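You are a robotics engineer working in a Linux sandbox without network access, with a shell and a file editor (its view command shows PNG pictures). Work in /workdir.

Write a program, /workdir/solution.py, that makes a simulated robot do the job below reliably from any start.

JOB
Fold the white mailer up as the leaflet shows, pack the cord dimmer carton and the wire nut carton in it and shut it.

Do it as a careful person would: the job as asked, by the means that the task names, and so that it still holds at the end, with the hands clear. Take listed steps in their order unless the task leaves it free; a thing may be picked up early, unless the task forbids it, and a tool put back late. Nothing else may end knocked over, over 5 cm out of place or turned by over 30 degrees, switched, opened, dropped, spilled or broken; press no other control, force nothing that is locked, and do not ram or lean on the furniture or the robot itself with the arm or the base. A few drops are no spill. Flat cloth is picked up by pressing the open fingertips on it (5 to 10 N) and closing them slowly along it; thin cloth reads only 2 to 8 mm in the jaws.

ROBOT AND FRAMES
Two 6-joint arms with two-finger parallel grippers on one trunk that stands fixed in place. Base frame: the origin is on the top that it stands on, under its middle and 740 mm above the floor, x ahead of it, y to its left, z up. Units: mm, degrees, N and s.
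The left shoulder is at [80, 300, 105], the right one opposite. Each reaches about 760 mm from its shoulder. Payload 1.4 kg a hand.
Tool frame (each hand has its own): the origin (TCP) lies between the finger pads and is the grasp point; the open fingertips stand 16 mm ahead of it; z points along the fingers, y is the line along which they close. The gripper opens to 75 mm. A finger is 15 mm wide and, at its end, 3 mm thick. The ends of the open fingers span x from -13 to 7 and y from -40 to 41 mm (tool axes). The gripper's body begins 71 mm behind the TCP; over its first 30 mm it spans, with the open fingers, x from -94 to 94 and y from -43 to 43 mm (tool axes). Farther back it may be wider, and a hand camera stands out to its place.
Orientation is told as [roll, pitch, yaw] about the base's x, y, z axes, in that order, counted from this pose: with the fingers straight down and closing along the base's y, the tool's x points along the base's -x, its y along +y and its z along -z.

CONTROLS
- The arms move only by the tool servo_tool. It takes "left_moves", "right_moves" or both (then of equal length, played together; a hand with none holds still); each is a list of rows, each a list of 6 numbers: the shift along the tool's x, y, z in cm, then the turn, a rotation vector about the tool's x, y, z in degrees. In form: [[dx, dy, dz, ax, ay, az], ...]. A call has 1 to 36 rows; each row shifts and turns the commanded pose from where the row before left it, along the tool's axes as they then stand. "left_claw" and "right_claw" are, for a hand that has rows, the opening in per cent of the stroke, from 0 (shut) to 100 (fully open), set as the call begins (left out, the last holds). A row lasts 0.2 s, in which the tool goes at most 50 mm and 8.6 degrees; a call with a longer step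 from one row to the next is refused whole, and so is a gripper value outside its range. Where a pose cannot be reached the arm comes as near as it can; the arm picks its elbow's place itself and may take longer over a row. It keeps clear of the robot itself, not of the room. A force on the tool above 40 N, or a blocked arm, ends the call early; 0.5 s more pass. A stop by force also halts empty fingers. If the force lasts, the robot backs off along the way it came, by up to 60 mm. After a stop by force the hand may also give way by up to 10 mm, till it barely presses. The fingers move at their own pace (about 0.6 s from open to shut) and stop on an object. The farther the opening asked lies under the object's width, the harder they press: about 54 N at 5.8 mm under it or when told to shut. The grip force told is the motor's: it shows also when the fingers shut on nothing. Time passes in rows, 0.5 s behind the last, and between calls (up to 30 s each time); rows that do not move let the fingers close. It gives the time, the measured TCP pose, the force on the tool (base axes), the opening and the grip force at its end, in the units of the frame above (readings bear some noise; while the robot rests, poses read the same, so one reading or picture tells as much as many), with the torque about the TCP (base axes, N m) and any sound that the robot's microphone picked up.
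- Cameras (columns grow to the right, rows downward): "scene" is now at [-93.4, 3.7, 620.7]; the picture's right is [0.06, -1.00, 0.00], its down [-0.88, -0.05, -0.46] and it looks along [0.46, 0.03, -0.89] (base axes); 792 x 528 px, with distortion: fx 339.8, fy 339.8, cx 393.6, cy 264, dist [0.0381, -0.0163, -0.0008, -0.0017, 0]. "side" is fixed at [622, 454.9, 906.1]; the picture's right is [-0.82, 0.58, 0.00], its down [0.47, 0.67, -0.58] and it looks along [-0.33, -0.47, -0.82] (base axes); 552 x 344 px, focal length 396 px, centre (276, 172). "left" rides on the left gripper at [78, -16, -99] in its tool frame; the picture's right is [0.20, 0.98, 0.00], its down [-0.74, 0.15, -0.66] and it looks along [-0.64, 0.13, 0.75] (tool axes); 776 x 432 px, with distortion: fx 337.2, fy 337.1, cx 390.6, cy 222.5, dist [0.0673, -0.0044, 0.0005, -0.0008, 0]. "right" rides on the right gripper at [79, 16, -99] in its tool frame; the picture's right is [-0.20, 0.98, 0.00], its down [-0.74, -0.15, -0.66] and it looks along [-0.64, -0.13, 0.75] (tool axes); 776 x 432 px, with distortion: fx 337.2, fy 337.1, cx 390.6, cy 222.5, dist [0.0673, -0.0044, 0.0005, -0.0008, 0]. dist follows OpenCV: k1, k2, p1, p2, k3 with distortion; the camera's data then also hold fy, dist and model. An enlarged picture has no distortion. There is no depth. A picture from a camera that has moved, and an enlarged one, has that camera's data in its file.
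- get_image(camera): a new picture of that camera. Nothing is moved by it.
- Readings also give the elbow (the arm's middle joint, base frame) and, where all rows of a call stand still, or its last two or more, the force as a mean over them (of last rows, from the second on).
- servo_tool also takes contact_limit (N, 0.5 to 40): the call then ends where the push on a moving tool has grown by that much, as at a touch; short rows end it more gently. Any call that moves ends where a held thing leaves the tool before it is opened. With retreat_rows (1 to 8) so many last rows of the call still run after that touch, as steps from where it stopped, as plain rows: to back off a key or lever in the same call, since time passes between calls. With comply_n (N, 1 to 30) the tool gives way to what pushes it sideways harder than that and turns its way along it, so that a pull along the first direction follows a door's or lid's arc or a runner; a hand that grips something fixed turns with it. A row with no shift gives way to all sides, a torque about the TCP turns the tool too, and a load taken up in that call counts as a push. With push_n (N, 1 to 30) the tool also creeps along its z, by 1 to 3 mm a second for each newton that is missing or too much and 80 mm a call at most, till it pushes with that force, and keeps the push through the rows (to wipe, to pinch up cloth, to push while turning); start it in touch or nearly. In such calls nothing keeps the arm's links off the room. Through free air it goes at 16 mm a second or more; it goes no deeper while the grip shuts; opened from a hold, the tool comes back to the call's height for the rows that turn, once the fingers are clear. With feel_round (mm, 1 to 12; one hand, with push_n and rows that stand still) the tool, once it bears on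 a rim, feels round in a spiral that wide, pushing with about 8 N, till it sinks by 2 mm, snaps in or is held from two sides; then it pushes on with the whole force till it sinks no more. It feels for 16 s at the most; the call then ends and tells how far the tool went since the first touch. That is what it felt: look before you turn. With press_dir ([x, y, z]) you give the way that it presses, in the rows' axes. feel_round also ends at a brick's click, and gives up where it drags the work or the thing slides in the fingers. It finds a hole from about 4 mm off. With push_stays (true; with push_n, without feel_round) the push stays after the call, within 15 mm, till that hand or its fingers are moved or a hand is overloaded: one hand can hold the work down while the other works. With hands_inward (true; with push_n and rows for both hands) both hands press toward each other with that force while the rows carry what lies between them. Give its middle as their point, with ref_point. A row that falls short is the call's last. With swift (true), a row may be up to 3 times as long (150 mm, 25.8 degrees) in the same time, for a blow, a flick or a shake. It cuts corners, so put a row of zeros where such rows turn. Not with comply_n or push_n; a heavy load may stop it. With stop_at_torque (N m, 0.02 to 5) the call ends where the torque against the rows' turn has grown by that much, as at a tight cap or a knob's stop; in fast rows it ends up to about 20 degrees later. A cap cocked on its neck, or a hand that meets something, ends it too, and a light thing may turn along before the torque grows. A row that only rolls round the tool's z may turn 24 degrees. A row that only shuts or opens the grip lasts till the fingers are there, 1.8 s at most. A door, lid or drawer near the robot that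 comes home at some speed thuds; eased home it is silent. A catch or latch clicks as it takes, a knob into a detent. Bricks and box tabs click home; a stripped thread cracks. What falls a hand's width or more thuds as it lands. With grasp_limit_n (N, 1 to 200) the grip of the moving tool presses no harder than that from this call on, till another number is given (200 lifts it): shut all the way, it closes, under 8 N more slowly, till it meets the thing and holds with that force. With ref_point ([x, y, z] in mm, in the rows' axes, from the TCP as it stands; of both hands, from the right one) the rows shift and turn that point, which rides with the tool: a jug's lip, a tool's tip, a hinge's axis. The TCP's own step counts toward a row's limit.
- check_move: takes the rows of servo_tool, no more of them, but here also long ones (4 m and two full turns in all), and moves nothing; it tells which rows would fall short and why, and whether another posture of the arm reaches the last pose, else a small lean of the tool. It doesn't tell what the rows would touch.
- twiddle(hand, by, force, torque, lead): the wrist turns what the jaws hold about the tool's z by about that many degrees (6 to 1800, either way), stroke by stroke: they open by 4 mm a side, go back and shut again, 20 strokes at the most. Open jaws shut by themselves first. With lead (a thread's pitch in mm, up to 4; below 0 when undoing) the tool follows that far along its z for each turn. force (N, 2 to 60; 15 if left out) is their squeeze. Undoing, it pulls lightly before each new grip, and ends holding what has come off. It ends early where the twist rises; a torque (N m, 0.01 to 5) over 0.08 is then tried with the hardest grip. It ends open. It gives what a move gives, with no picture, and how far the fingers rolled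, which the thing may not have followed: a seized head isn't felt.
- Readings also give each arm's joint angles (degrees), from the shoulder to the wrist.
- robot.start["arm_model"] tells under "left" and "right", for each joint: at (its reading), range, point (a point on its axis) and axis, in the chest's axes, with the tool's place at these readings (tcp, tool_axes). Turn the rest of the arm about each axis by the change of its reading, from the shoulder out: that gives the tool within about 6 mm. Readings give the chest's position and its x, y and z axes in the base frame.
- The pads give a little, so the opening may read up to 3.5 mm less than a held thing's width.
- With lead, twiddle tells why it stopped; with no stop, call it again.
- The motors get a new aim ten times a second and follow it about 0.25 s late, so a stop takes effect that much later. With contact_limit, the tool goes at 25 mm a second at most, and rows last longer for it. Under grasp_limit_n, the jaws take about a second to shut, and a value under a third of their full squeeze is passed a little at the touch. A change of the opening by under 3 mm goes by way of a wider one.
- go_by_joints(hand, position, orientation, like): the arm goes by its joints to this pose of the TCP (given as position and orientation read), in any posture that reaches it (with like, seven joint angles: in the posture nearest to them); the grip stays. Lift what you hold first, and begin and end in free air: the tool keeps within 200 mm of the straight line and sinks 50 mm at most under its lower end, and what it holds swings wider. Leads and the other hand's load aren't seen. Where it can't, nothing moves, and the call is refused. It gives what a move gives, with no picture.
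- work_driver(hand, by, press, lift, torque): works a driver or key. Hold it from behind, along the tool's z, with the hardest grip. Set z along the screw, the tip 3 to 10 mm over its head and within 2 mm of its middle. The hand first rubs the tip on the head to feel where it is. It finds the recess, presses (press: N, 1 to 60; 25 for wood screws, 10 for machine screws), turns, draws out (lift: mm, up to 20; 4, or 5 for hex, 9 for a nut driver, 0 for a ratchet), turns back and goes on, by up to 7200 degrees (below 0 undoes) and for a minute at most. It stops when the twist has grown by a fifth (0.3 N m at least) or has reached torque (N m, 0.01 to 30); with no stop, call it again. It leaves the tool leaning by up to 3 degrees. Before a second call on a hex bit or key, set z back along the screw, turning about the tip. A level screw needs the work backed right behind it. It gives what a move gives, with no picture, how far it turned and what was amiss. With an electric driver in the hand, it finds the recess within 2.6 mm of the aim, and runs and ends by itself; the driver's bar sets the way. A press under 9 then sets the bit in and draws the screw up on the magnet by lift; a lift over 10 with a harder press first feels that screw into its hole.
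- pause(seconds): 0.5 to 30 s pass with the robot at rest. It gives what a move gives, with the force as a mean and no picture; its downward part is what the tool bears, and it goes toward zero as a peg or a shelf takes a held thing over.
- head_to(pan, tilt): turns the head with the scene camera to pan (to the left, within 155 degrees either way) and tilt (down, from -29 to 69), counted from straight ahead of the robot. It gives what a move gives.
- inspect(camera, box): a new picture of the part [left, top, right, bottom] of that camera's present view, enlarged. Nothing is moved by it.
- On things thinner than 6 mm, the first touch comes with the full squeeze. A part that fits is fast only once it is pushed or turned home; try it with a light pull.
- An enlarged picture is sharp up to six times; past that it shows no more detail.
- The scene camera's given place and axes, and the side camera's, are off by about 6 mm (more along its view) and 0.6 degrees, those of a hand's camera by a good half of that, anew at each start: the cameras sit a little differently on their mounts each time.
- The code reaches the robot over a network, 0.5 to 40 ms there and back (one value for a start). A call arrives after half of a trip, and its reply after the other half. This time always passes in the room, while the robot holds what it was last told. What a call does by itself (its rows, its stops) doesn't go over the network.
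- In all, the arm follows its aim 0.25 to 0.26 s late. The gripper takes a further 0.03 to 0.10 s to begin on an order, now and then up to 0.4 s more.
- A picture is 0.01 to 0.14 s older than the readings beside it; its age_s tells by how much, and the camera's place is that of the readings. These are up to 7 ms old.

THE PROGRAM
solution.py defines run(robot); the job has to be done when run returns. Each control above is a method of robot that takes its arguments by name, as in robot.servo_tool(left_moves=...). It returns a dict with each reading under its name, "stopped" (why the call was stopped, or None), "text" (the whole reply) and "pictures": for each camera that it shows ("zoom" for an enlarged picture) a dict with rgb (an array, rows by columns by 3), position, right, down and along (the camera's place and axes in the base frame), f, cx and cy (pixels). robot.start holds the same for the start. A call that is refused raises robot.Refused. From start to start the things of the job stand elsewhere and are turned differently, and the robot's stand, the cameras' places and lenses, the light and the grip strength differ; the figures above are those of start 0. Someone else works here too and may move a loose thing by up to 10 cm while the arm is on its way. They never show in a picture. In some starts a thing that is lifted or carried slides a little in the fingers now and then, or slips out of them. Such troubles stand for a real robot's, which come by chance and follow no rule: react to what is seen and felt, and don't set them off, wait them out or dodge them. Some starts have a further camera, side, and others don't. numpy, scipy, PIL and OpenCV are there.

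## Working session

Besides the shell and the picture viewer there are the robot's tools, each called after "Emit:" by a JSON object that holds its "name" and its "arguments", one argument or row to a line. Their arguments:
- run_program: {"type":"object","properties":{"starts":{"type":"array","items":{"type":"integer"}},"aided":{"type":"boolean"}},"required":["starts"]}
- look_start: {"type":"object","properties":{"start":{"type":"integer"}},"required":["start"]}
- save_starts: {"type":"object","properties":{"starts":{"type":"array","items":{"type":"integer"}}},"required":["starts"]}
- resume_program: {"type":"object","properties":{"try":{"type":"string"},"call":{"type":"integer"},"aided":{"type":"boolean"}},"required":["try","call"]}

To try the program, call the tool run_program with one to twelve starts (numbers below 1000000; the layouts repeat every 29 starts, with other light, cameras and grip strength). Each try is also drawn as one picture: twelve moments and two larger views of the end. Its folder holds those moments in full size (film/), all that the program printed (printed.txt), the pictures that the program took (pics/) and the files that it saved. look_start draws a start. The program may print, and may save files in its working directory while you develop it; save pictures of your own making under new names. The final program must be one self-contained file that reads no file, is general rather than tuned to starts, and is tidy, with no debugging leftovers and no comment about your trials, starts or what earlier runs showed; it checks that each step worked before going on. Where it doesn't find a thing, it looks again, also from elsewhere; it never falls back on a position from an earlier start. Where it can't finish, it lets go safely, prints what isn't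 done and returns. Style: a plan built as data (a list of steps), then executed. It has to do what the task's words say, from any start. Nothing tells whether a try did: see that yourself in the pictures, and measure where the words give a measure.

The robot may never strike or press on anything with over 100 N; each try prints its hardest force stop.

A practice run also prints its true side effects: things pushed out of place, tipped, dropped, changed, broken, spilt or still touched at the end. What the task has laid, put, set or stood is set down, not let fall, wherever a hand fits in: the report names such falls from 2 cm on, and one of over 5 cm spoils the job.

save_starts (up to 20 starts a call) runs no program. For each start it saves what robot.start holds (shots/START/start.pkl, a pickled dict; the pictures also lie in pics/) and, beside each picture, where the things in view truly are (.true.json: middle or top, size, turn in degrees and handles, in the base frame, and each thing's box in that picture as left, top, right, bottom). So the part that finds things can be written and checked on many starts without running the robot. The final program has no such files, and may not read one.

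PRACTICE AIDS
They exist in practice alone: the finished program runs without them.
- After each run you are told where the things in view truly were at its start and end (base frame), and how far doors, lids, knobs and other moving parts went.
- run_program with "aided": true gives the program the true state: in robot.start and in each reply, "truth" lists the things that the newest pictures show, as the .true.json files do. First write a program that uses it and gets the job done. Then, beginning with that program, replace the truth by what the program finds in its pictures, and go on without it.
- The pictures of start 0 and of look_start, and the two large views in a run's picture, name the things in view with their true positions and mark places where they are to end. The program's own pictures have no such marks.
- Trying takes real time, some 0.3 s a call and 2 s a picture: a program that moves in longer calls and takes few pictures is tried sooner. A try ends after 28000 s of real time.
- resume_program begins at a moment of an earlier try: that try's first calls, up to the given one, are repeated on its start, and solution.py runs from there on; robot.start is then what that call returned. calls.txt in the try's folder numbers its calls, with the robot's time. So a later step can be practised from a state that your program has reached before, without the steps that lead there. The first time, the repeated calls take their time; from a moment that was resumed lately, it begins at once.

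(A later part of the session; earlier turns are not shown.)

```bash
cd /workdir && cat src/a_geom.py src/b_rig.py src/c_card.py
```

```text
import itertools
import re
from collections import Counter, namedtuple
from contextlib import contextmanager

import cv2
import numpy as np
from scipy.optimize import least_squares
from scipy.spatial import ConvexHull
from scipy.spatial.distance import cdist
from scipy.spatial.transform import Rotation


class Trouble(Exception):
    """A step did not go as it should."""


class Stuck(Exception):
    """The job cannot go on."""


# ---------------------------------------------------------------- poses

X, Y, Z = np.eye(3)


def unit(v):
    v = np.asarray(v, float)
    return v / np.linalg.norm(v)


def pose(p=(0, 0, 0), R=np.eye(3)):
    T = np.eye(4)
    T[:3, :3], T[:3, 3] = R, p
    return T


def rot(axis, degrees):
    return cv2.Rodrigues(unit(axis) * np.radians(degrees))[0]


def turn(point, axis, degrees):
    """The turn about a line."""
    R = rot(axis, degrees)
    return pose(np.asarray(point, float) - R @ point, R)


def twist(x):
    return pose(x[:3], cv2.Rodrigues(np.radians(x[3:6]))[0])


def untwist(T):
    return np.r_[T[:3, 3], np.degrees(cv2.Rodrigues(T[:3, :3])[0][:, 0])]


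def flat(x, y, yaw):
    return pose((x, y, 0), rot(Z, yaw))


def yaw_of(T):
    return np.degrees(np.arctan2(T[1, 0], T[0, 0]))


def inv(T):
    return pose(-T[:3, :3].T @ T[:3, 3], T[:3, :3].T)


def apply(T, points):
    return np.asarray(points, float) @ T[:3, :3].T + T[:3, 3]


def gap(A, B):
    """Millimetres and degrees between two poses."""
    d = untwist(inv(A) @ B)
    return np.linalg.norm(d[:3]), np.linalg.norm(d[3:])


def line(A, B, mm=30, deg=7):
    """Poses from A (left out) to B, at most mm and deg apart."""
    d, a = gap(A, B)
    n = max(1, int(np.ceil(max(d / mm, a / deg))))
    step = untwist(inv(A) @ B)
    return [A @ twist(step * (i + 1) / n) for i in range(n)]


def raised(T, dz):
    return pose((0, 0, dz)) @ T


def block(x, y, z):
    return np.array(list(itertools.product(x, y, z)), float)


def distance(points, a, b):
    """How near the points come to the stretch from a to b."""
    points, way = points - a, np.subtract(b, a)
    return np.linalg.norm(points - np.outer(np.clip(points @ way / (way @ way), 0, 1), way), axis=1).min()


# ---------------------------------------------------------------- arm kinematics

SIDE = {'left': 1, 'right': -1}
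OTHER = {'left': 'right', 'right': 'left'}
LOW = np.array([-148, -88, 2, -88, 2, -118.])
HIGH = np.array([173, 118, 175, 88, 178, 118.])
STIFFNESS = np.array([300, 400, 300, 14, 14, 8.5]) * 1000
SAG = np.array([0, 1.3, 0, 7, 5, 0]) / 1000
MAST = (0, 0, 0), (-160, 0, 540)
UPPER, FORE, FORE_BEND, WRIST, HAND_Z, HAND_X = 264.0, 252.25, 13.76, 74.0, 166.3, 44.0


def joints_for(hand, T):
    """The joint angles for a tool pose; the elbow's is below its range if the pose is too far."""
    s, R = SIDE[hand], T[:3, :3]
    wrist = T[:3, 3] - HAND_Z * R[:, 2] - HAND_X * R[:, 0] - [60, 300 * s, 105]
    swing = np.arctan2(wrist[1], wrist[0])
    out = np.array([np.cos(swing), np.sin(swing), 0])
    across = np.array([-out[1], out[0], 0])
    pitch = (np.arctan2(R[:, 2] @ out, R[2, 2]) + np.pi / 4) % (2 * np.pi) - np.pi / 4
    r, z = wrist @ out - 20 - WRIST * np.sin(pitch), wrist[2] - WRIST * np.cos(pitch)
    c = (r * r + z * z - UPPER ** 2 - FORE ** 2) / (2 * UPPER * FORE)
    bend = np.arccos(np.clip(c, -1, 1))
    shoulder = np.arctan2(r, z) - np.arctan2(FORE * np.sin(bend), UPPER + FORE * np.cos(bend))
    elbow = bend + np.radians(FORE_BEND)
    back = np.sin(pitch) * Z - np.cos(pitch) * out
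    roll = np.arctan2(R[:, 1] @ back, -R[:, 0] @ back)
    tilt = np.pi / 2 + s * np.arcsin(np.clip(R[:, 2] @ across, -1, 1))
    q = np.degrees([-s * swing, shoulder, elbow, pitch - shoulder - elbow, tilt, -s * roll])
    if abs(c) > 1:
        q[2] = -100
    return q


def links(hand, q):
    """The frames from the arm's foot to its tool."""
    s = SIDE[hand]
    frames = [pose((60, 300 * s, 105), rot(Z, -s * q[0]))]
    for p, axis, angle in (((20, 0, 0), Y, q[1]), ((0, 0, UPPER), Y, q[2] - FORE_BEND),
                           ((0, 0, FORE), Y, q[3] + FORE_BEND), ((0, 0, WRIST), X, -s * (q[4] - 90)),
                           ((0, 0, 0), Z, -s * q[5]), ((HAND_X, 0, HAND_Z), Z, 0)):
        frames.append(frames[-1] @ pose(p, rot(axis, angle)))
    return frames


def sag(q):
    """How far the hand's weight bends each joint beyond its reading."""
    upper, fore, pitch, tilt = np.radians([q[1], q[1] + q[2] - FORE_BEND, q[1:4].sum(), q[4] - 90])
    wrist = (WRIST + 76 * np.cos(tilt)) * np.sin(pitch)
    reach = UPPER * np.sin(upper) + FORE * np.sin(fore) + wrist
    return SAG * [0, reach, 0, wrist, 76 * np.sin(tilt) * np.cos(pitch), 0]


def read_pose(reply, hand):
    R = Rotation.from_euler('xyz', reply[hand + '_orientation'], degrees=True).as_matrix()
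    return pose(reply[hand + '_position'], R @ np.diag([-1., 1., -1.]))


def hand_parts(width):
    """The fingers, the gripper's body, the wrist and the camera as convex sets of points in the tool's frame."""
    outline = (7, 16, 2), (-4, 16, 2), (7, -60, 26), (-96, -58, 26)
    fingers = [np.array([(x, s * (width / 2 + y), z) for x, z, thick in outline for y in (0, thick)]) for s in (1, -1)]
    return fingers + [block((-96, 7), (-45, 45), (-90, -62)), block((-75, -13), (-31, 31), (-195, -90)),
                      block((0, 105), (-32, 32), (-130, -85))]


HAND = np.vstack(hand_parts(75))


class Arm:
    """One arm, with what its readings are off by: in the joints, at the foot and at the camera."""

    def __init__(self, hand):
        self.hand = hand
        self.errors = np.zeros((3, 6))

    def joints(self, T):
        q = joints_for(self.hand, inv(twist(self.errors[1])) @ T) - self.errors[0]
        return q - sag(q - sag(q))

    def at(self, q):
        return twist(self.errors[1]) @ links(self.hand, q + sag(q) + self.errors[0])[-1]

    def margin(self, T):
        q = self.joints(T)
        return min((q - LOW).min(), (HIGH - q).min())

    def within(self, T):
        """T, or if it lies just beyond the joints' ranges, the nearest pose that does not."""
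        if self.margin(T) > 0.5:
            return T
        near = self.at(least_squares(lambda q: untwist(inv(T) @ self.at(q)) * [3, 3, 3, 1, 1, 1],
                                     np.clip(self.joints(T), LOW + 1, HIGH - 1), bounds=(LOW + 0.5, HIGH - 0.5)).x)
        if np.greater(gap(T, near), (3, 8)).any():
            raise Trouble('a pose is out of the %s arm\'s reach' % self.hand)
        return near

    def room(self, T):
        """The least of the joints' margin and the hand's distance from its own arm and from the mast."""
        q, points = self.joints(T), apply(T, HAND)
        frames = links(self.hand, q)
        foot, shoulder, elbow = (F[:3, 3] for F in frames[:3])
        motor = apply(frames[3], [(-75, 0, 74)])
        return min((q - LOW).min(), (HIGH - q).min(), distance(points, foot * [1, 1, 0], foot) - 55,
                   distance(points, shoulder, elbow) - 45, distance(points, *MAST) - 50, distance(motor, *MAST) - 85)

    def between(self, A, B):
        """Poses from A (left out) to B, joint by joint."""
        a, b = self.joints(A), self.joints(B)
        for n in itertools.count(max(1, int(abs(b - a).max() / 12))):
            path = [self.at(a + (b - a) * k / n) for k in range(n + 1)]
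            if all(np.less(gap(P, Q), (42, 8)).all() for P, Q in zip(path, path[1:])):
                return path[1:]

    def along(self, A, B):
        """Poses from A (left out) to B that keep the hand's height and its lean, on a curve round the arm's foot."""
        path, (a, b) = self.between(A, B), (apply(T, TIP)[2] for T in (A, B))
        return [raised(T, a + (b - a) * k / len(path) - apply(T, TIP)[2]) for k, T in enumerate(path, 1)]

    def clearance(self, path):
        """How well the hand keeps clear of the table and the robot on this path; below zero it does not."""
        low = [apply(T, HAND)[:, 2].min() for T in path]
        return min(min(low) - min(low[0] - 6, low[-1] - 6, 30), min(map(self.room, path)) + 10)

    def true(self, reading):
        return self.at(joints_for(self.hand, reading))

    def reading(self, T):
        return links(self.hand, self.joints(T))[-1]

    def loaded(self, T, force, at=(1, 0, 16)):
        """Where to aim so that the soft joints rest at T while the tool's point `at` exerts this force."""
        q, point = self.joints(T), apply(T, at)
        slope = np.array([apply(self.at(q + 0.01 * e), at) - point for e in np.eye(6)]) / np.radians(0.01)
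        return self.at(q + np.degrees(slope @ force / STIFFNESS))


# ---------------------------------------------------------------- driving the arms

TIP = (1, 0, 16)


class Rig:
    """The robot, commanded in true poses."""

    def __init__(self, robot):
        self.robot, self.reply = robot, robot.start
        self.arm = {h: Arm(h) for h in SIDE}
        self.aim = {h: read_pose(self.reply, h) for h in SIDE}

    def now(self, hand):
        return self.arm[hand].true(read_pose(self.reply, hand))

    def goal(self, hand):
        return self.arm[hand].true(self.aim[hand])

    def width(self, hand):
        return self.reply[hand + '_width']

    def play(self, paths, widths=None, carrying=False, **options):
        """Runs one list of poses for each hand; tells whether all were run.
        Card that leaves the fingers ends a call; unless something is being carried, the move goes on."""
        rows, restarts = {}, 0 if carrying else 3
        for hand, path in paths.items():
            aims = [self.aim[hand]] + [self.arm[hand].reading(self.arm[hand].within(T)) for T in path]
            rows[hand] = [T for A, B in zip(aims, aims[1:]) for T in line(A, B, 49, 8.55)]
        while any(rows.values()):
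            count, call = min(36, max(len(r) for r in rows.values())), dict(options)
            for hand, aims in rows.items():
                rows[hand] = aims = aims + (aims[-1:] or [self.aim[hand]]) * (count - len(aims))
                steps = [untwist(inv(A) @ B) for A, B in zip([self.aim[hand]] + aims, aims[:count])]
                call[hand + '_moves'] = (np.array(steps) * [.1, .1, .1, 1, 1, 1]).tolist()
                if widths and hand in widths:
                    call[hand + '_claw'] = float(np.clip(widths[hand] / 0.75, 0, 100))
            self.reply = self.robot.servo_tool(**call)
            stop, short = self.reply['stopped'], 'out of reach' in self.reply['text']
            for hand, aims in rows.items():
                self.aim[hand] = read_pose(self.reply, hand) if stop or short else aims[count - 1]
            if short:
                raise Trouble('an arm fell short of its pose')
            if not stop:
                rows = {hand: aims[count:] for hand, aims in rows.items()}
            elif 'left the tool' in stop and restarts:
                row = re.search(r'row (\d+)', stop)
                k, restarts = min(int(row[1]), count) - 1 if row else count - 1, restarts - 1
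                rows = {hand: line(self.aim[hand], aims[k]) + aims[k + 1:] for hand, aims in rows.items()}
            else:
                return False
        return True

    def go(self, hand, *poses, width=None, mm=30, deg=7, **options):
        """Moves one hand straight through the poses."""
        path = [self.goal(hand)]
        for T in poses:
            path += line(path[-1], T, mm, deg)
        return self.play({hand: path[1:]}, None if width is None else {hand: width}, **options)

    def grip(self, hand, width, force=200, rows=3):
        self.play({hand: [self.goal(hand)] * rows}, {hand: width}, grasp_limit_n=force)

    def go_both(self, targets, widths=None, mm=30, deg=7):
        """Moves the hands straight to their poses, at the same time."""
        return self.play({h: line(self.goal(h), T, mm, deg) for h, T in targets.items()}, widths)

    def travel(self, targets, widths=None):
        """Moves the hands through free air, joint by joint."""
        return self.play({h: self.arm[h].between(self.goal(h), T) for h, T in targets.items()}, widths)

    def anchor(self, hand):
        """Tells the arm its aim outright, so that no error of the steps before stays in it."""
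        T = self.aim[hand]
        angles = Rotation.from_matrix(T[:3, :3] @ np.diag([-1., 1., -1.])).as_euler('xyz', degrees=True)
        self.reply = self.robot.go_by_joints(hand=hand, position=T[:3, 3].tolist(), orientation=angles.tolist(),
                                             like=np.ravel(self.reply[hand + '_joint angles']).tolist())

    def steer(self, paths, axes=(1, 1, 1), rows=4, rounds=3, most=30):
        """Follows the paths against a load: along `axes`, what the tips trail by is added to the aim."""
        lead = {h: np.zeros(3) for h in paths}
        count = max(len(p) for p in paths.values())
        for first in range(0, count + rounds * rows, rows):
            parts = {h: p[first:first + rows] or p[-1:] for h, p in paths.items()}
            self.play({h: [pose(lead[h]) @ T for T in part] for h, part in parts.items()})
            trail = {h: (apply(part[-1], TIP) - apply(self.now(h), TIP)) * axes for h, part in parts.items()}
            worst = max(np.linalg.norm(t) for t in trail.values())
            if first + rows >= count and worst < 1.2:
                break
            for hand in paths:
                lead[hand] += trail[hand]
                lead[hand] *= min(1, most / (np.linalg.norm(lead[hand]) + 1e-9))
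        return worst

    def wait(self, seconds):
        self.reply = self.robot.pause(seconds=seconds)


def tool(point, side, lean=(0, 0), at=TIP):
    """The tool pose that has its point `at` on `point`, its x toward `side`, and leans toward x and y."""
    z = -unit([np.tan(np.radians(lean[0])), np.tan(np.radians(lean[1])), 1])
    x = unit(np.asarray(side, float) - z * (z @ side))
    R = np.column_stack([x, np.cross(z, x), z])
    return pose(np.asarray(point, float) - R @ at, R)


def toward(azimuth):
    return np.array([np.cos(np.radians(azimuth)), np.sin(np.radians(azimuth)), 0])


def leaning(azimuth, tilt, spin):
    """The axes of a tool that stands with its x toward `spin` and is then leant toward `azimuth`."""
    return rot(toward(azimuth + 90), tilt) @ np.column_stack([toward(spin), toward(spin - 90), -Z])


def placed(point, R, at=TIP):
    return pose(np.asarray(point, float) - R @ at, R)


def pointing(point, back, side):
    """The tool with its tip on `point`, its wrist toward `back` and its x toward `side`."""
    z = -unit(back)
    x = unit(np.asarray(side, float) - z * (z @ side))
    return placed(point, np.column_stack([x, np.cross(z, x), z]))


def poking(point, normal, R):
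    """The shut tool with its tip against a face at `point`."""
    tip = np.array([(x, y, 16) for x in (-4, 7) for y in (-2, 2)]) @ R.T
    middle = tip.mean(0)
    return pose(point - middle + normal * ((middle - tip) @ normal).max(), R)


def backed(T, mm):
    return T @ pose((0, 0, -mm))


def sided(hand, T):
    """A pose of the left hand, or its mirror image for the right one."""
    mirror = np.diag([1., SIDE[hand], 1, 1])
    return mirror @ T @ mirror


def level(T):
    return flat(T[0, 3], T[1, 3], yaw_of(T))


def parked(hand, swung=0):
    """A pose in which the arm leaves the work in view; it can be swung outward about its foot."""
    return sided(hand, turn((60, 300, 0), Z, swung) @ placed((270, 300, 150), leaning(180, 30, 120)))


# ---------------------------------------------------------------- the mailer
# Its frame lies under the middle of its floor, x toward the front wall. Outlines are those of the flat blank.
# Left and right are as seen from before the front wall.

def both_halves(half):
    return half + [(x, -y) for x, y in reversed(half)]


def mailer_panels():
    """For each panel: its parent, a point on its crease, the crease's axis and its outline."""
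    panels = {
        'floor': (None, None, None, both_halves([(51.5, 88.3), (-51.5, 88.3)])),
        'front': ('floor', (51.5, 0), -Y, both_halves([(114.6, 86.5), (51.5, 86.5)])),
        'back': ('floor', (-51.5, 0), Y, both_halves([(-51.5, 86.5), (-115.8, 86.5)])),
        'lid': ('back', (-114.5, 0), Y, both_halves([(-114.5, 78.5), (-215, 78.5)])),
        'flap': ('lid', (-213.6, 0), Y, both_halves([(-213.6, 72.7), (-252, 72.7), (-266, 66.8), (-271.9, 53)]))}
    ear = [(112.8, 85), (111.3, 108.3), (97, 132.7), (54.5, 132.7), (54.5, 85)]
    for hand, s in SIDE.items():
        for name, parent, y, outline in (
                ('front ear', 'front', 85, ear),
                ('back ear', 'back', 85, [(-x, y) for x, y in reversed(ear)]),
                ('outer', 'floor', 88.3, [(53.4, 88.3), (53.4, 152.7), (-53.4, 152.7), (-53.4, 88.3)]),
                ('top', hand + ' outer', 151.3, [(49.4, 151.3), (49.4, 158), (-49.4, 158), (-49.4, 151.3)]),
                ('inner', hand + ' top', 158, [(49.4, 158), (46.3, 219.65), (-46.3, 219.65), (-49.4, 158)]),
                ('wing', 'lid', 77, [(-116.7, 77), (-121.5, 94), (-131.1, 108), (-144.3, 120.6), (-160, 131.1),
                                     (-189.2, 131.1), (-208.5, 77)])):
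            panels[hand + ' ' + name] = (parent, (0, -s * y), -s * X, [(a, -s * b) for a, b in outline])
    return panels


PANELS = mailer_panels()


def folded(angles):
    """For each panel, the pose that takes it from the flat blank to where these crease angles put it."""
    frames = {}
    for name, (parent, point, axis, _) in PANELS.items():
        frames[name] = frames[parent] @ turn((*point, 1.5), axis, angles.get(name, 0)) if parent else np.eye(4)
    return frames
```

```bash
cd /workdir && cat src/d_see.py src/e_cal.py src/f_job.py
```

```text
# ---------------------------------------------------------------- pictures

class View:
    """A picture, its camera's pose, and which of its pixels are not covered by the robot."""

    def __init__(self, picture, reply, camera='scene'):
        self.lens, self.rgb = picture, picture['rgb'].astype('f4')
        axes = np.column_stack([picture['right'], picture['down'], picture['along']])
        self.pose = pose(picture['position'], Rotation.from_matrix(axes).as_matrix())
        self.sight = camera, self.pose, read_pose(reply, camera) if camera in SIDE else None
        self.free = np.ones(self.rgb.shape[:2], 'f4')
        cube = block(*[(-42, 42)] * 3)
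        solids = [np.vstack([cube * [1, 1, .5] + 20 * Z, cube / 2 + np.multiply(MAST[1], .75)])]
        for hand in SIDE:
            frames = links(hand, joints_for(hand, read_pose(reply, hand)))
            solids += [apply(frames[-1], part) for part in hand_parts(reply[hand + '_width'])]
            spine = [frames[0][:3, 3] * [1, 1, .3]] + [F[:3, 3] for F in frames[1:5]]
            solids += [np.vstack([a + cube, b + cube]) for a, b in zip(spine, spine[1:])]
        for solid in solids:
            if apply(inv(self.pose), solid)[:, 2].min() > 15:
                cv2.fillConvexPoly(self.free, cv2.convexHull(self.project(solid).astype('i4')), 0)
        self.free = cv2.erode(self.free, np.ones((7, 7)), borderValue=0)
        red, green, blue = np.moveaxis(cv2.GaussianBlur(self.rgb, (0, 0), 0.8), -1, 0)
        self.blue, self.green, self.pale = blue / np.percentile(blue, 98), green, blue / (red + 12)
        self.rosy = red * (blue + 8) / (green + 8) ** 2

    def project(self, points, camera=None):
        d = apply(inv(self.pose if camera is None else camera), points)
        x, y = np.moveaxis(d[..., :2] / np.maximum(d[..., 2:], 5), -1, 0)
        k1, k2, p1, p2, k3 = self.lens.get('dist', np.zeros(5))
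        r2 = np.minimum(x * x + y * y, 3.5)
        gain = 1 + k1 * r2 + k2 * r2 ** 2 + k3 * r2 ** 3
        u = x * gain + 2 * p1 * x * y + p2 * (r2 + 2 * x * x)
        v = y * gain + p1 * (r2 + 2 * y * y) + 2 * p2 * x * y
        f = self.lens['f']
        return np.stack([f * u + self.lens['cx'], self.lens.get('fy', f) * v + self.lens['cy']], -1)

    def wood(self):
        """The paleness and the brightness of the table top."""
        wooden = (abs(self.pale - 0.56) < 0.17) & (self.green > 80) & (self.free > 0)
        return (np.median(self.pale[wooden]), np.median(self.green[wooden])) if wooden.any() else (0.6, 150)

    def card(self):
        """How much each pixel looks like white card, from 0 to 1."""
        pale, bright = self.wood()
        return np.clip((self.pale - pale - 0.05) / 0.1, 0, 1) * np.clip((self.green / bright - 0.55) / 0.2, 0, 1)

    def bare(self):
        """Which pixels show the bare table top."""
        return (abs(self.pale - self.wood()[0]) < 0.16) & (abs(self.rosy - 0.92) < 0.16) & (self.green > 45)

    def tinted(self, colour):
        """How much each pixel looks red or blue, from 0 to 1."""
        if colour == 'red':
            return np.clip((self.rosy - 1.1) / 0.2, 0, 1) * (self.pale < 0.85)
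        return np.clip((self.pale / self.wood()[0] - 1.85) / 0.3, 0, 1)

    def from_above(self, image, centre, span, step):
        """The image laid on the level plane through `centre`, zero where the robot covers it. Rows run along y."""
        offsets = np.arange(-(span // step), span // step + 1) * step
        grid = np.stack([*np.meshgrid(offsets, offsets), np.zeros((len(offsets),) * 2)], -1) + centre
        return sample(image * self.free, self.project(grid))


def sample(image, uv):
    return cv2.remap(image.astype('f4'), uv[..., 0].astype('f4'), uv[..., 1].astype('f4'), cv2.INTER_LINEAR)


def search(view, likeness, faces, guess, yaws, radius, step, height=0):
    """The level pose near `guess` at which these faces, each with its expected likeness, best match the picture."""
    eye, centre = view.pose[:3, 3], np.r_[guess[:2, 3], height]
    size = max(np.linalg.norm(points, axis=1).max() for points, _ in faces) * 1.5 + 8 * step
    half, reach = int(size // step), int(radius // step)
    alike, unlike = (view.from_above(image, centre, (half + reach) * step, step) for image in (likeness, 1 - likeness))
    best = (-np.inf, None)
    for yaw in yaws:
        stencil = np.zeros((2 * half + 1,) * 2, 'f4')
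        for points, value in faces:
            P = apply(guess @ flat(0, 0, yaw), points)
            P = eye + (P - eye) * (eye[2] - height) / np.maximum(eye[2] - P[:, 2:], 20) - centre
            hull = cv2.convexHull(((P[:, :2] / step + half) * 16).astype('i4'))
            cv2.fillConvexPoly(stencil, hull, value, shift=4)
        ring = cv2.dilate(abs(stencil), cv2.getStructuringElement(cv2.MORPH_ELLIPSE, (15, 15))) * (stencil == 0)
        match = cv2.matchTemplate(alike, stencil - ring, cv2.TM_CCORR) - cv2.matchTemplate(unlike, stencil, cv2.TM_CCORR)
        _, score, _, at = cv2.minMaxLoc(match / abs(stencil).sum())
        if score > best[0]:
            best = score, flat(*(np.subtract(at, reach) * step), 0) @ guess @ flat(0, 0, yaw)
    return best


def card_faces(angles):
    return [(apply(F, [(*p, 1.5) for p in PANELS[name][3]]), 1) for name, F in folded(angles).items()]


def carton_faces(length, width, height):
    """A carton is coloured all over, but for its lettering and a white stripe along its top."""
    ends = -length / 2, length / 2
    return [(block(ends, (-width / 2, width / 2), (0, height)), 1),
            (block(np.multiply(ends, 0.8), (-0.15 * width, 0.35 * width), [height]), 0.4),
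            (block(ends, (-width / 2, -0.3 * width), [height]), 0)]


def panel_rims(spacing=4):
    """Points along the panels' outlines: the panel's number, the point and the outward direction there."""
    rims = []
    for k, (_, _, _, outline) in enumerate(PANELS.values()):
        corners = np.array([(x, y, 0) for x, y in outline])
        for a, b in zip(corners, np.roll(corners, -1, 0)):
            out, length = unit(np.cross(b - a, Z)), np.linalg.norm(b - a)
            out *= np.sign(out @ (a - corners.mean(0)))
            points = [a + (b - a) * u / length for u in np.linspace(2.5, length - 2.5, int(length / spacing))]
            rims += [(k, p, out) for p in points if abs(p[:2]).min() > 12 and length > 8]
    return [np.array(column) for column in zip(*rims)]


RIMS = panel_rims()


def each(frames, points):
    """Each point moved by its own frame."""
    return np.einsum('nij,nj->ni', frames[:, :3, :3], points) + frames[:, :3, 3]


def open_rims(eye, frames):
    """The rim points, on the faces turned to the eye, where the card is seen to end."""
    panel, points, out = RIMS
    local_eye = np.array([apply(inv(F), eye) for F in frames])[panel]
    sight = local_eye - points
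    points = points + np.outer(sight[:, 2] > 1.5, 3 * Z)
    seen = abs(sight[:, 2] - 1.5) > 0.1 * np.linalg.norm(sight, axis=1)
    here, beyond = each(frames[panel], points), each(frames[panel], RIMS[1] + 3.5 * out + 1.5 * Z)
    for k, (F, (_, _, _, outline)) in enumerate(zip(frames, PANELS.values())):
        sides = ConvexHull(outline).equations
        e, p, b = (apply(inv(F), P) - 1.5 * Z for P in (eye, here, beyond))
        t = p[:, 2] / (p[:, 2] - e[2] + 1e-9)
        within = [(P[:, :2] @ sides[:, :2].T + sides[:, 2]).max(1) < 0.5 for P in (p + t[:, None] * (e - p), b)]
        covered, joined = within[0] & (t > 0.006) & (t < 1), within[1] & (abs(b[:, 2]) < 2)
        seen &= (panel == k) | ~(covered | joined)
    return panel[seen], points[seen], out[seen]


def find_edges(view, uv, normals, reach):
    """Along each normal, where the picture turns from card to something darker or browner, and how sharply."""
    offsets = np.arange(-reach - 1.5, reach + 1.51, 0.5)
    places = uv[:, None] + normals[:, None] * offsets[:, None]
    blue, pale, free = (sample(image, places) for image in (view.blue, view.pale, view.free))
    drop = np.maximum(blue[:, :-4] - blue[:, 4:], 1.2 * (pale[:, :-4] - pale[:, 4:]))
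    drop *= (free[:, :-4] > 0.99) & (free[:, 4:] > 0.99)
    offsets, rows = offsets[2:-2], np.arange(len(uv))
    k = np.argmax((drop * np.exp(-0.5 * (offsets / (1.2 * reach)) ** 2))[:, 1:-1], 1) + 1
    a, b, c = drop[rows, k - 1], drop[rows, k], drop[rows, k + 1]
    found = offsets[k] + 0.5 * np.clip(0.5 * (a - c) / np.minimum(a - 2 * b + c, -1e-6), -1, 1)
    return uv + normals * found[:, None], b


def trace(view, place, spread, reaches):
    """Fits the numbers x of place(x) = (camera, panel frames) to the card's edges in the picture.
    Gives them, their covariance, and for each rim point in view its panel and whether it lies on an edge."""
    x, spread = np.zeros(len(spread)), np.asarray(spread, float)
    for reach in reaches:
        camera, frames = place(x)
        panel, points, out = open_rims(camera[:3, 3], frames)
        uv, along, outward = (view.project(each(frames[panel], points + d), camera) for d in (0, np.cross(out, Z), out))
        normals = (along - uv) @ [[0, -1], [1, 0]]
        normals *= np.sign((normals * (outward - uv)).sum(1))[:, None] / (np.hypot(*normals.T)[:, None] + 1e-9)
        shown = sample(view.free, uv[None])[0] > 0.99 if len(uv) else np.zeros(0, bool)
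        if shown.sum() < 20:
            return x, np.diag(spread ** 2), panel[shown], np.zeros(shown.sum(), bool)
        panel, points, normals = panel[shown], points[shown], normals[shown]
        edges, sharpness = find_edges(view, uv[shown], normals, reach)

        def misfit(x):
            camera, frames = place(x)
            off = ((view.project(each(frames[panel], points), camera) - edges) * normals).sum(1)
            return np.r_[off * (sharpness > 0.06), x / spread * reach / 4]

        fit = least_squares(misfit, x, loss='cauchy', f_scale=reach / 4, x_scale=spread, max_nfev=12)
        x = fit.x
    on_edge = (sharpness > 0.06) & (abs(fit.fun[:len(panel)]) < reach / 2)
    return x, np.linalg.inv(fit.jac.T @ fit.jac + np.diag(1 / spread ** 2)), panel, on_edge


# ---------------------------------------------------------------- calibration on the flat blank

FLAT = np.array(list(folded({}).values()))
ERROR_SPREAD = np.repeat([2, 2, 5, .8, 3, .3] * 2 + [9, .6], 3)


class Calibration:
    """Finds what the arms' readings and the cameras' poses are off by, from pictures of the flat blank."""

    def __init__(self, arms):
        self.arms, self.scene = arms, np.zeros(6)
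        self.sightings, self.blanks = [], []

    def camera(self, name, told, reading):
        """The true pose of a camera, from the pose told for it and the reading of its hand."""
        if name in SIDE:
            return self.arms[name].true(reading) @ inv(reading) @ told @ twist(self.arms[name].errors[2])
        return pose(told[:3, 3]) @ twist(self.scene) @ pose(R=told[:3, :3])

    def add(self, view):
        """Keeps the camera's pose against the newest blank, if the picture shows it well."""
        guess = flat(*self.blanks[-1])
        for blank in (guess, search(view, view.card(), card_faces({}), guess, range(-6, 7, 2), 40, 4)[1]):
            first = inv(blank) @ view.pose
            x, cov, _, on_edge = trace(view, lambda x: (first @ twist(x), FLAT), [20] * 3 + [5] * 3, (28, 16, 8, 4, 2))
            if on_edge.sum() > 50 and on_edge.mean() > 0.75:
                noise = np.diag([.3] * 3 + [.07] * 3) ** 2 * (1 if view.sight[0] in SIDE else 0.1)
                weights = np.linalg.inv(np.linalg.cholesky(cov + noise))
                self.sightings.append((view.sight, len(self.blanks) - 1, first @ twist(x), weights))
                return

    def solve(self):
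        """Fits all errors at once; tells how many pictures from each camera agree with them."""
        def misfit(x):
            self.arms['left'].errors, self.arms['right'].errors = x[:36].reshape(2, 3, 6)
            self.scene, self.blanks = x[36:42], list(x[42:].reshape(-1, 3))
            return np.ravel([weights @ untwist(inv(flat(*self.blanks[k]) @ seen) @ self.camera(*sight))
                             for sight, k, seen, weights in self.sightings])

        x = np.r_[np.zeros(42), np.ravel(self.blanks)]
        prior, first = 1 / np.r_[ERROR_SPREAD, np.full(len(x) - 42, 50)] ** 2, x.copy()
        for tolerance in (100, 30, 10, 5, 3, 3):
            off = misfit(x)
            slope = np.array([misfit(x + 1e-4 * e) - off for e in np.eye(len(x))]).T / 1e-4
            trust = np.repeat(1 / (1 + (off.reshape(-1, 6) ** 2).mean(1) / tolerance ** 2) ** 2, 6)
            x = x - np.linalg.solve(slope.T * trust @ slope + np.diag(prior), slope.T * trust @ off + prior * (x - first))
        agree = abs(misfit(x).reshape(-1, 6)).max(1) < 7
        return Counter(sight[0] for (sight, *_), good in zip(self.sightings, agree) if good)


def viewpoints(arm, blank, count, seed):
    """A round of poses, as unlike each other as can be, from which the hand's camera sees the blank."""
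    def safe(T, height=42, room=8):
        points = apply(T, HAND)
        return (points[:, 2].min() > height and points[:, 0].min() > 20 and points[:, 1].max() < 560 - 100 * (height > 40)
                and arm.room(T) > room and distance(points, *apply(other, [TIP, (-44, 0, -190)])) > 150)

    random, options = np.random.default_rng(seed), []
    home, other = parked(arm.hand, 45), parked(OTHER[arm.hand], 45)
    for _ in range(2500):
        azimuth, spin, tilt, x, y, height = random.uniform((0, 0, 0, -130, -90, 45), (360, 360, 58, 90, 90, 110))
        R = leaning(azimuth, tilt, spin)
        eye, along = R @ (78, 0, -115) + height * Z, R @ (-.64, 0, .75)
        T = placed(apply(blank, (x, y, height)) - (eye - along * eye[2] / along[2]), R)
        if along[2] < -0.5 and safe(T):
            options.append(T)
    joints = np.array([arm.joints(T) for T in [home] + options]) * [1, 1, 1, 1, 1, .4]
    tour, novelty = [home, home], np.linalg.norm(joints[1:] - joints[0], axis=1)
    while len(tour) < count + 2 and novelty.max(initial=0) > 0:
        k = novelty.argmax()
        T, novelty[k] = options[k], 0
        legs = [arm.between(A, T) + arm.between(T, B) for A, B in zip(tour, tour[1:])]
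        detours = [len(leg) - len(arm.between(A, B)) for leg, A, B in zip(legs, tour, tour[1:])]
        fits = (i for i in np.argsort(detours)[:2] if all(safe(P, 30, 0) for P in legs[i]))
        for i in itertools.islice(fits, 1):
            tour.insert(i + 1, T)
            novelty = np.minimum(novelty, np.linalg.norm(joints[1:] - joints[k + 1], axis=1))
    return tour[1:-1]


# ---------------------------------------------------------------- the robot at its work

Carton = namedtuple('Carton', 'colour size level')
CARTONS = {'cord dimmer carton': Carton('blue', (110, 50, 18), 3), 'wire nut carton': Carton('red', (75, 48, 18), 21)}
HALF_TURN = flat(0, 0, 180)
MAP_CENTRE, MAP_SPAN, MAP_STEP = np.array([150, 0, 0]), 750, 5


def map_cells(points):
    """The columns and rows of these points in the map of the table."""
    return np.round((np.asarray(points)[..., :2] - MAP_CENTRE[:2] + MAP_SPAN) / MAP_STEP).astype('i4')


class Job(Rig):
    """The robot, with what it knows of the mailer, the cartons and the free table top."""

    def __init__(self, robot):
        super().__init__(robot)
        self.calibration = Calibration(self.arm)
        self.box, self.angles = flat(250, 50, 0), Counter()
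        self.table = np.zeros((2 * MAP_SPAN // MAP_STEP + 1,) * 2, bool)
        self.wide = None

    def on(self, hand, T):
        """A pose for the left hand at the turned box, or its mirror image for the right one, in the base frame."""
        return self.box @ HALF_TURN @ sided(hand, T)

    def frames(self, box=None, angles=None):
        return np.array([(self.box if box is None else box) @ F for F in folded(angles or self.angles).values()])

    def reach(self, targets, widths=None, **options):
        """Moves the hands through free air, where need be by way of their parking poses."""
        paths = {}
        for hand, T in targets.items():
            arm = self.arm[hand]
            routes = [[self.goal(hand)] + [parked(hand, swung) for swung in by] + [T] for by in ((), (0,), (45,))]
            routes = [sum(map(arm.between, stops, stops[1:]), stops[:1]) for stops in routes]
            paths[hand] = max(routes, key=lambda route: min(arm.clearance(route), 0))[1:]
        if not self.play(paths, widths, **options):
            raise Trouble('a hand met something on its way')
        for hand in targets:
            if np.greater(gap(read_pose(self.reply, hand), self.aim[hand]), (4, 1.2)).any():
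                self.anchor(hand)

    def park(self, swung=0):
        self.reach({h: parked(h, swung) for h in SIDE if gap(self.goal(h), parked(h, swung))[0] > 15})

    def withdraw(self):
        """Lets go of whatever card is held and takes the hands away from the work."""
        for hand in SIDE:
            T = self.now(hand)
            if T[2, 3] < 140:
                self.go(hand, T, width=max(self.width(hand) + 8, 26), grasp_limit_n=200)
                ways = [backed(T, 70), raised(backed(T, 35), 40), raised(T, 60), backed(T, 35)]
                self.go(hand, next((way for way in ways if self.arm[hand].margin(way) > 1), T), mm=15)
        self.park()

    def view(self, camera='scene', points=None):
        """A new picture; one of the scene is enlarged on the points, if any are given."""
        if points is None:
            picture = self.robot.get_image(camera=camera)['pictures'][camera]
        else:
            uv, size = self.wide.project(points), np.array(self.wide.rgb.shape[1::-1])
            half = min((np.ptp(uv, axis=0) / size).max() + 0.05, 0.98) * size / 2
            middle = np.clip((uv.min(0) + uv.max(0)) / 2, half, size - half)
            box = np.r_[middle - half, middle + half].astype(int).tolist()
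            picture = self.robot.inspect(camera=camera, box=box)['pictures']['zoom']
        view = View(picture, self.reply, camera)
        view.pose = self.calibration.camera(*view.sight)
        if camera == 'scene' and points is None:
            self.wide = view
            self.table |= view.from_above(view.bare(), MAP_CENTRE, MAP_SPAN, MAP_STEP) > 0.5
        return view

    def close_view(self):
        return self.view(points=np.vstack([apply(self.box, points) for points, _ in card_faces(self.angles)]))

    def find_box(self):
        """Searches the whole picture for the mailer; tells whether it is there."""
        view = self.view()
        score, box = search(view, view.card(), card_faces(self.angles), flat(250, 50, 0), range(0, 360, 6), 380, 6)
        if score > 0.4:
            self.box = box
        return score > 0.4

    def measure(self, view, creases=()):
        """Fits the mailer's pose and these creases to the picture; tells what share of its edges is then seen."""
        def state(x):
            return self.box @ flat(*x[:3]), {**self.angles, **{c: self.angles[c] + d for c, d in zip(creases, x[3:])}}

        x, _, _, on_edge = trace(view, lambda x: (view.pose, self.frames(*state(x))), [10, 10, 4] + [8] * len(creases),
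                                 (24, 12, 6, 3, 2))
        share = on_edge.sum() / (len(on_edge) + 10)
        if share > 0.5:
            self.box, self.angles = state(x)[0], Counter(state(x)[1])
        return share

    def look(self, expected=()):
        """Finds how the mailer lies and how far its creases are folded."""
        dict.update(self.angles, expected)
        if self.measure(self.close_view(), list(expected)) > 0.5:
            return
        for swung in (0, 45):
            self.park(swung)
            if self.find_box() and self.measure(self.close_view(), list(expected)) > 0.5:
                return
        raise Trouble('the mailer is not seen')

    def confirm(self):
        """Makes sure, just before touching it, that the mailer still lies where it was seen."""

    def spot(self, view, name, guess, radius):
        """The pose of a carton near `guess`, if the picture shows it there."""
        likeness, faces, top = view.tinted(CARTONS[name].colour), carton_faces(*CARTONS[name].size), guess[2, 3] + 12
        _, place = search(view, likeness, faces, guess, range(0, 360, 15), radius, 4, top)
        score, place = search(view, likeness, faces, place, range(-12, 13, 2), 9, 1.5, top)
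        return place if score > 0.15 else None

    def find_carton(self, name):
        """Looks for a carton on the table: from the head, with the arms here and there, then from the hands."""
        everywhere = flat(*MAP_CENTRE[:2], 0), 720
        for swung in (0, 45):
            self.park(swung)
            place = self.spot(self.view(), name, *everywhere)
            if place is not None:
                return place
        for hand, swung in itertools.product(SIDE, (40, 10, -20)):
            self.reach({hand: sided(hand, turn((60, 300, 0), Z, swung) @ tool((370, 300, 125), X))})
            place = self.spot(self.view(hand), name, *everywhere)
            if place is not None:
                return place
        raise Trouble('the %s is not seen' % name)
```

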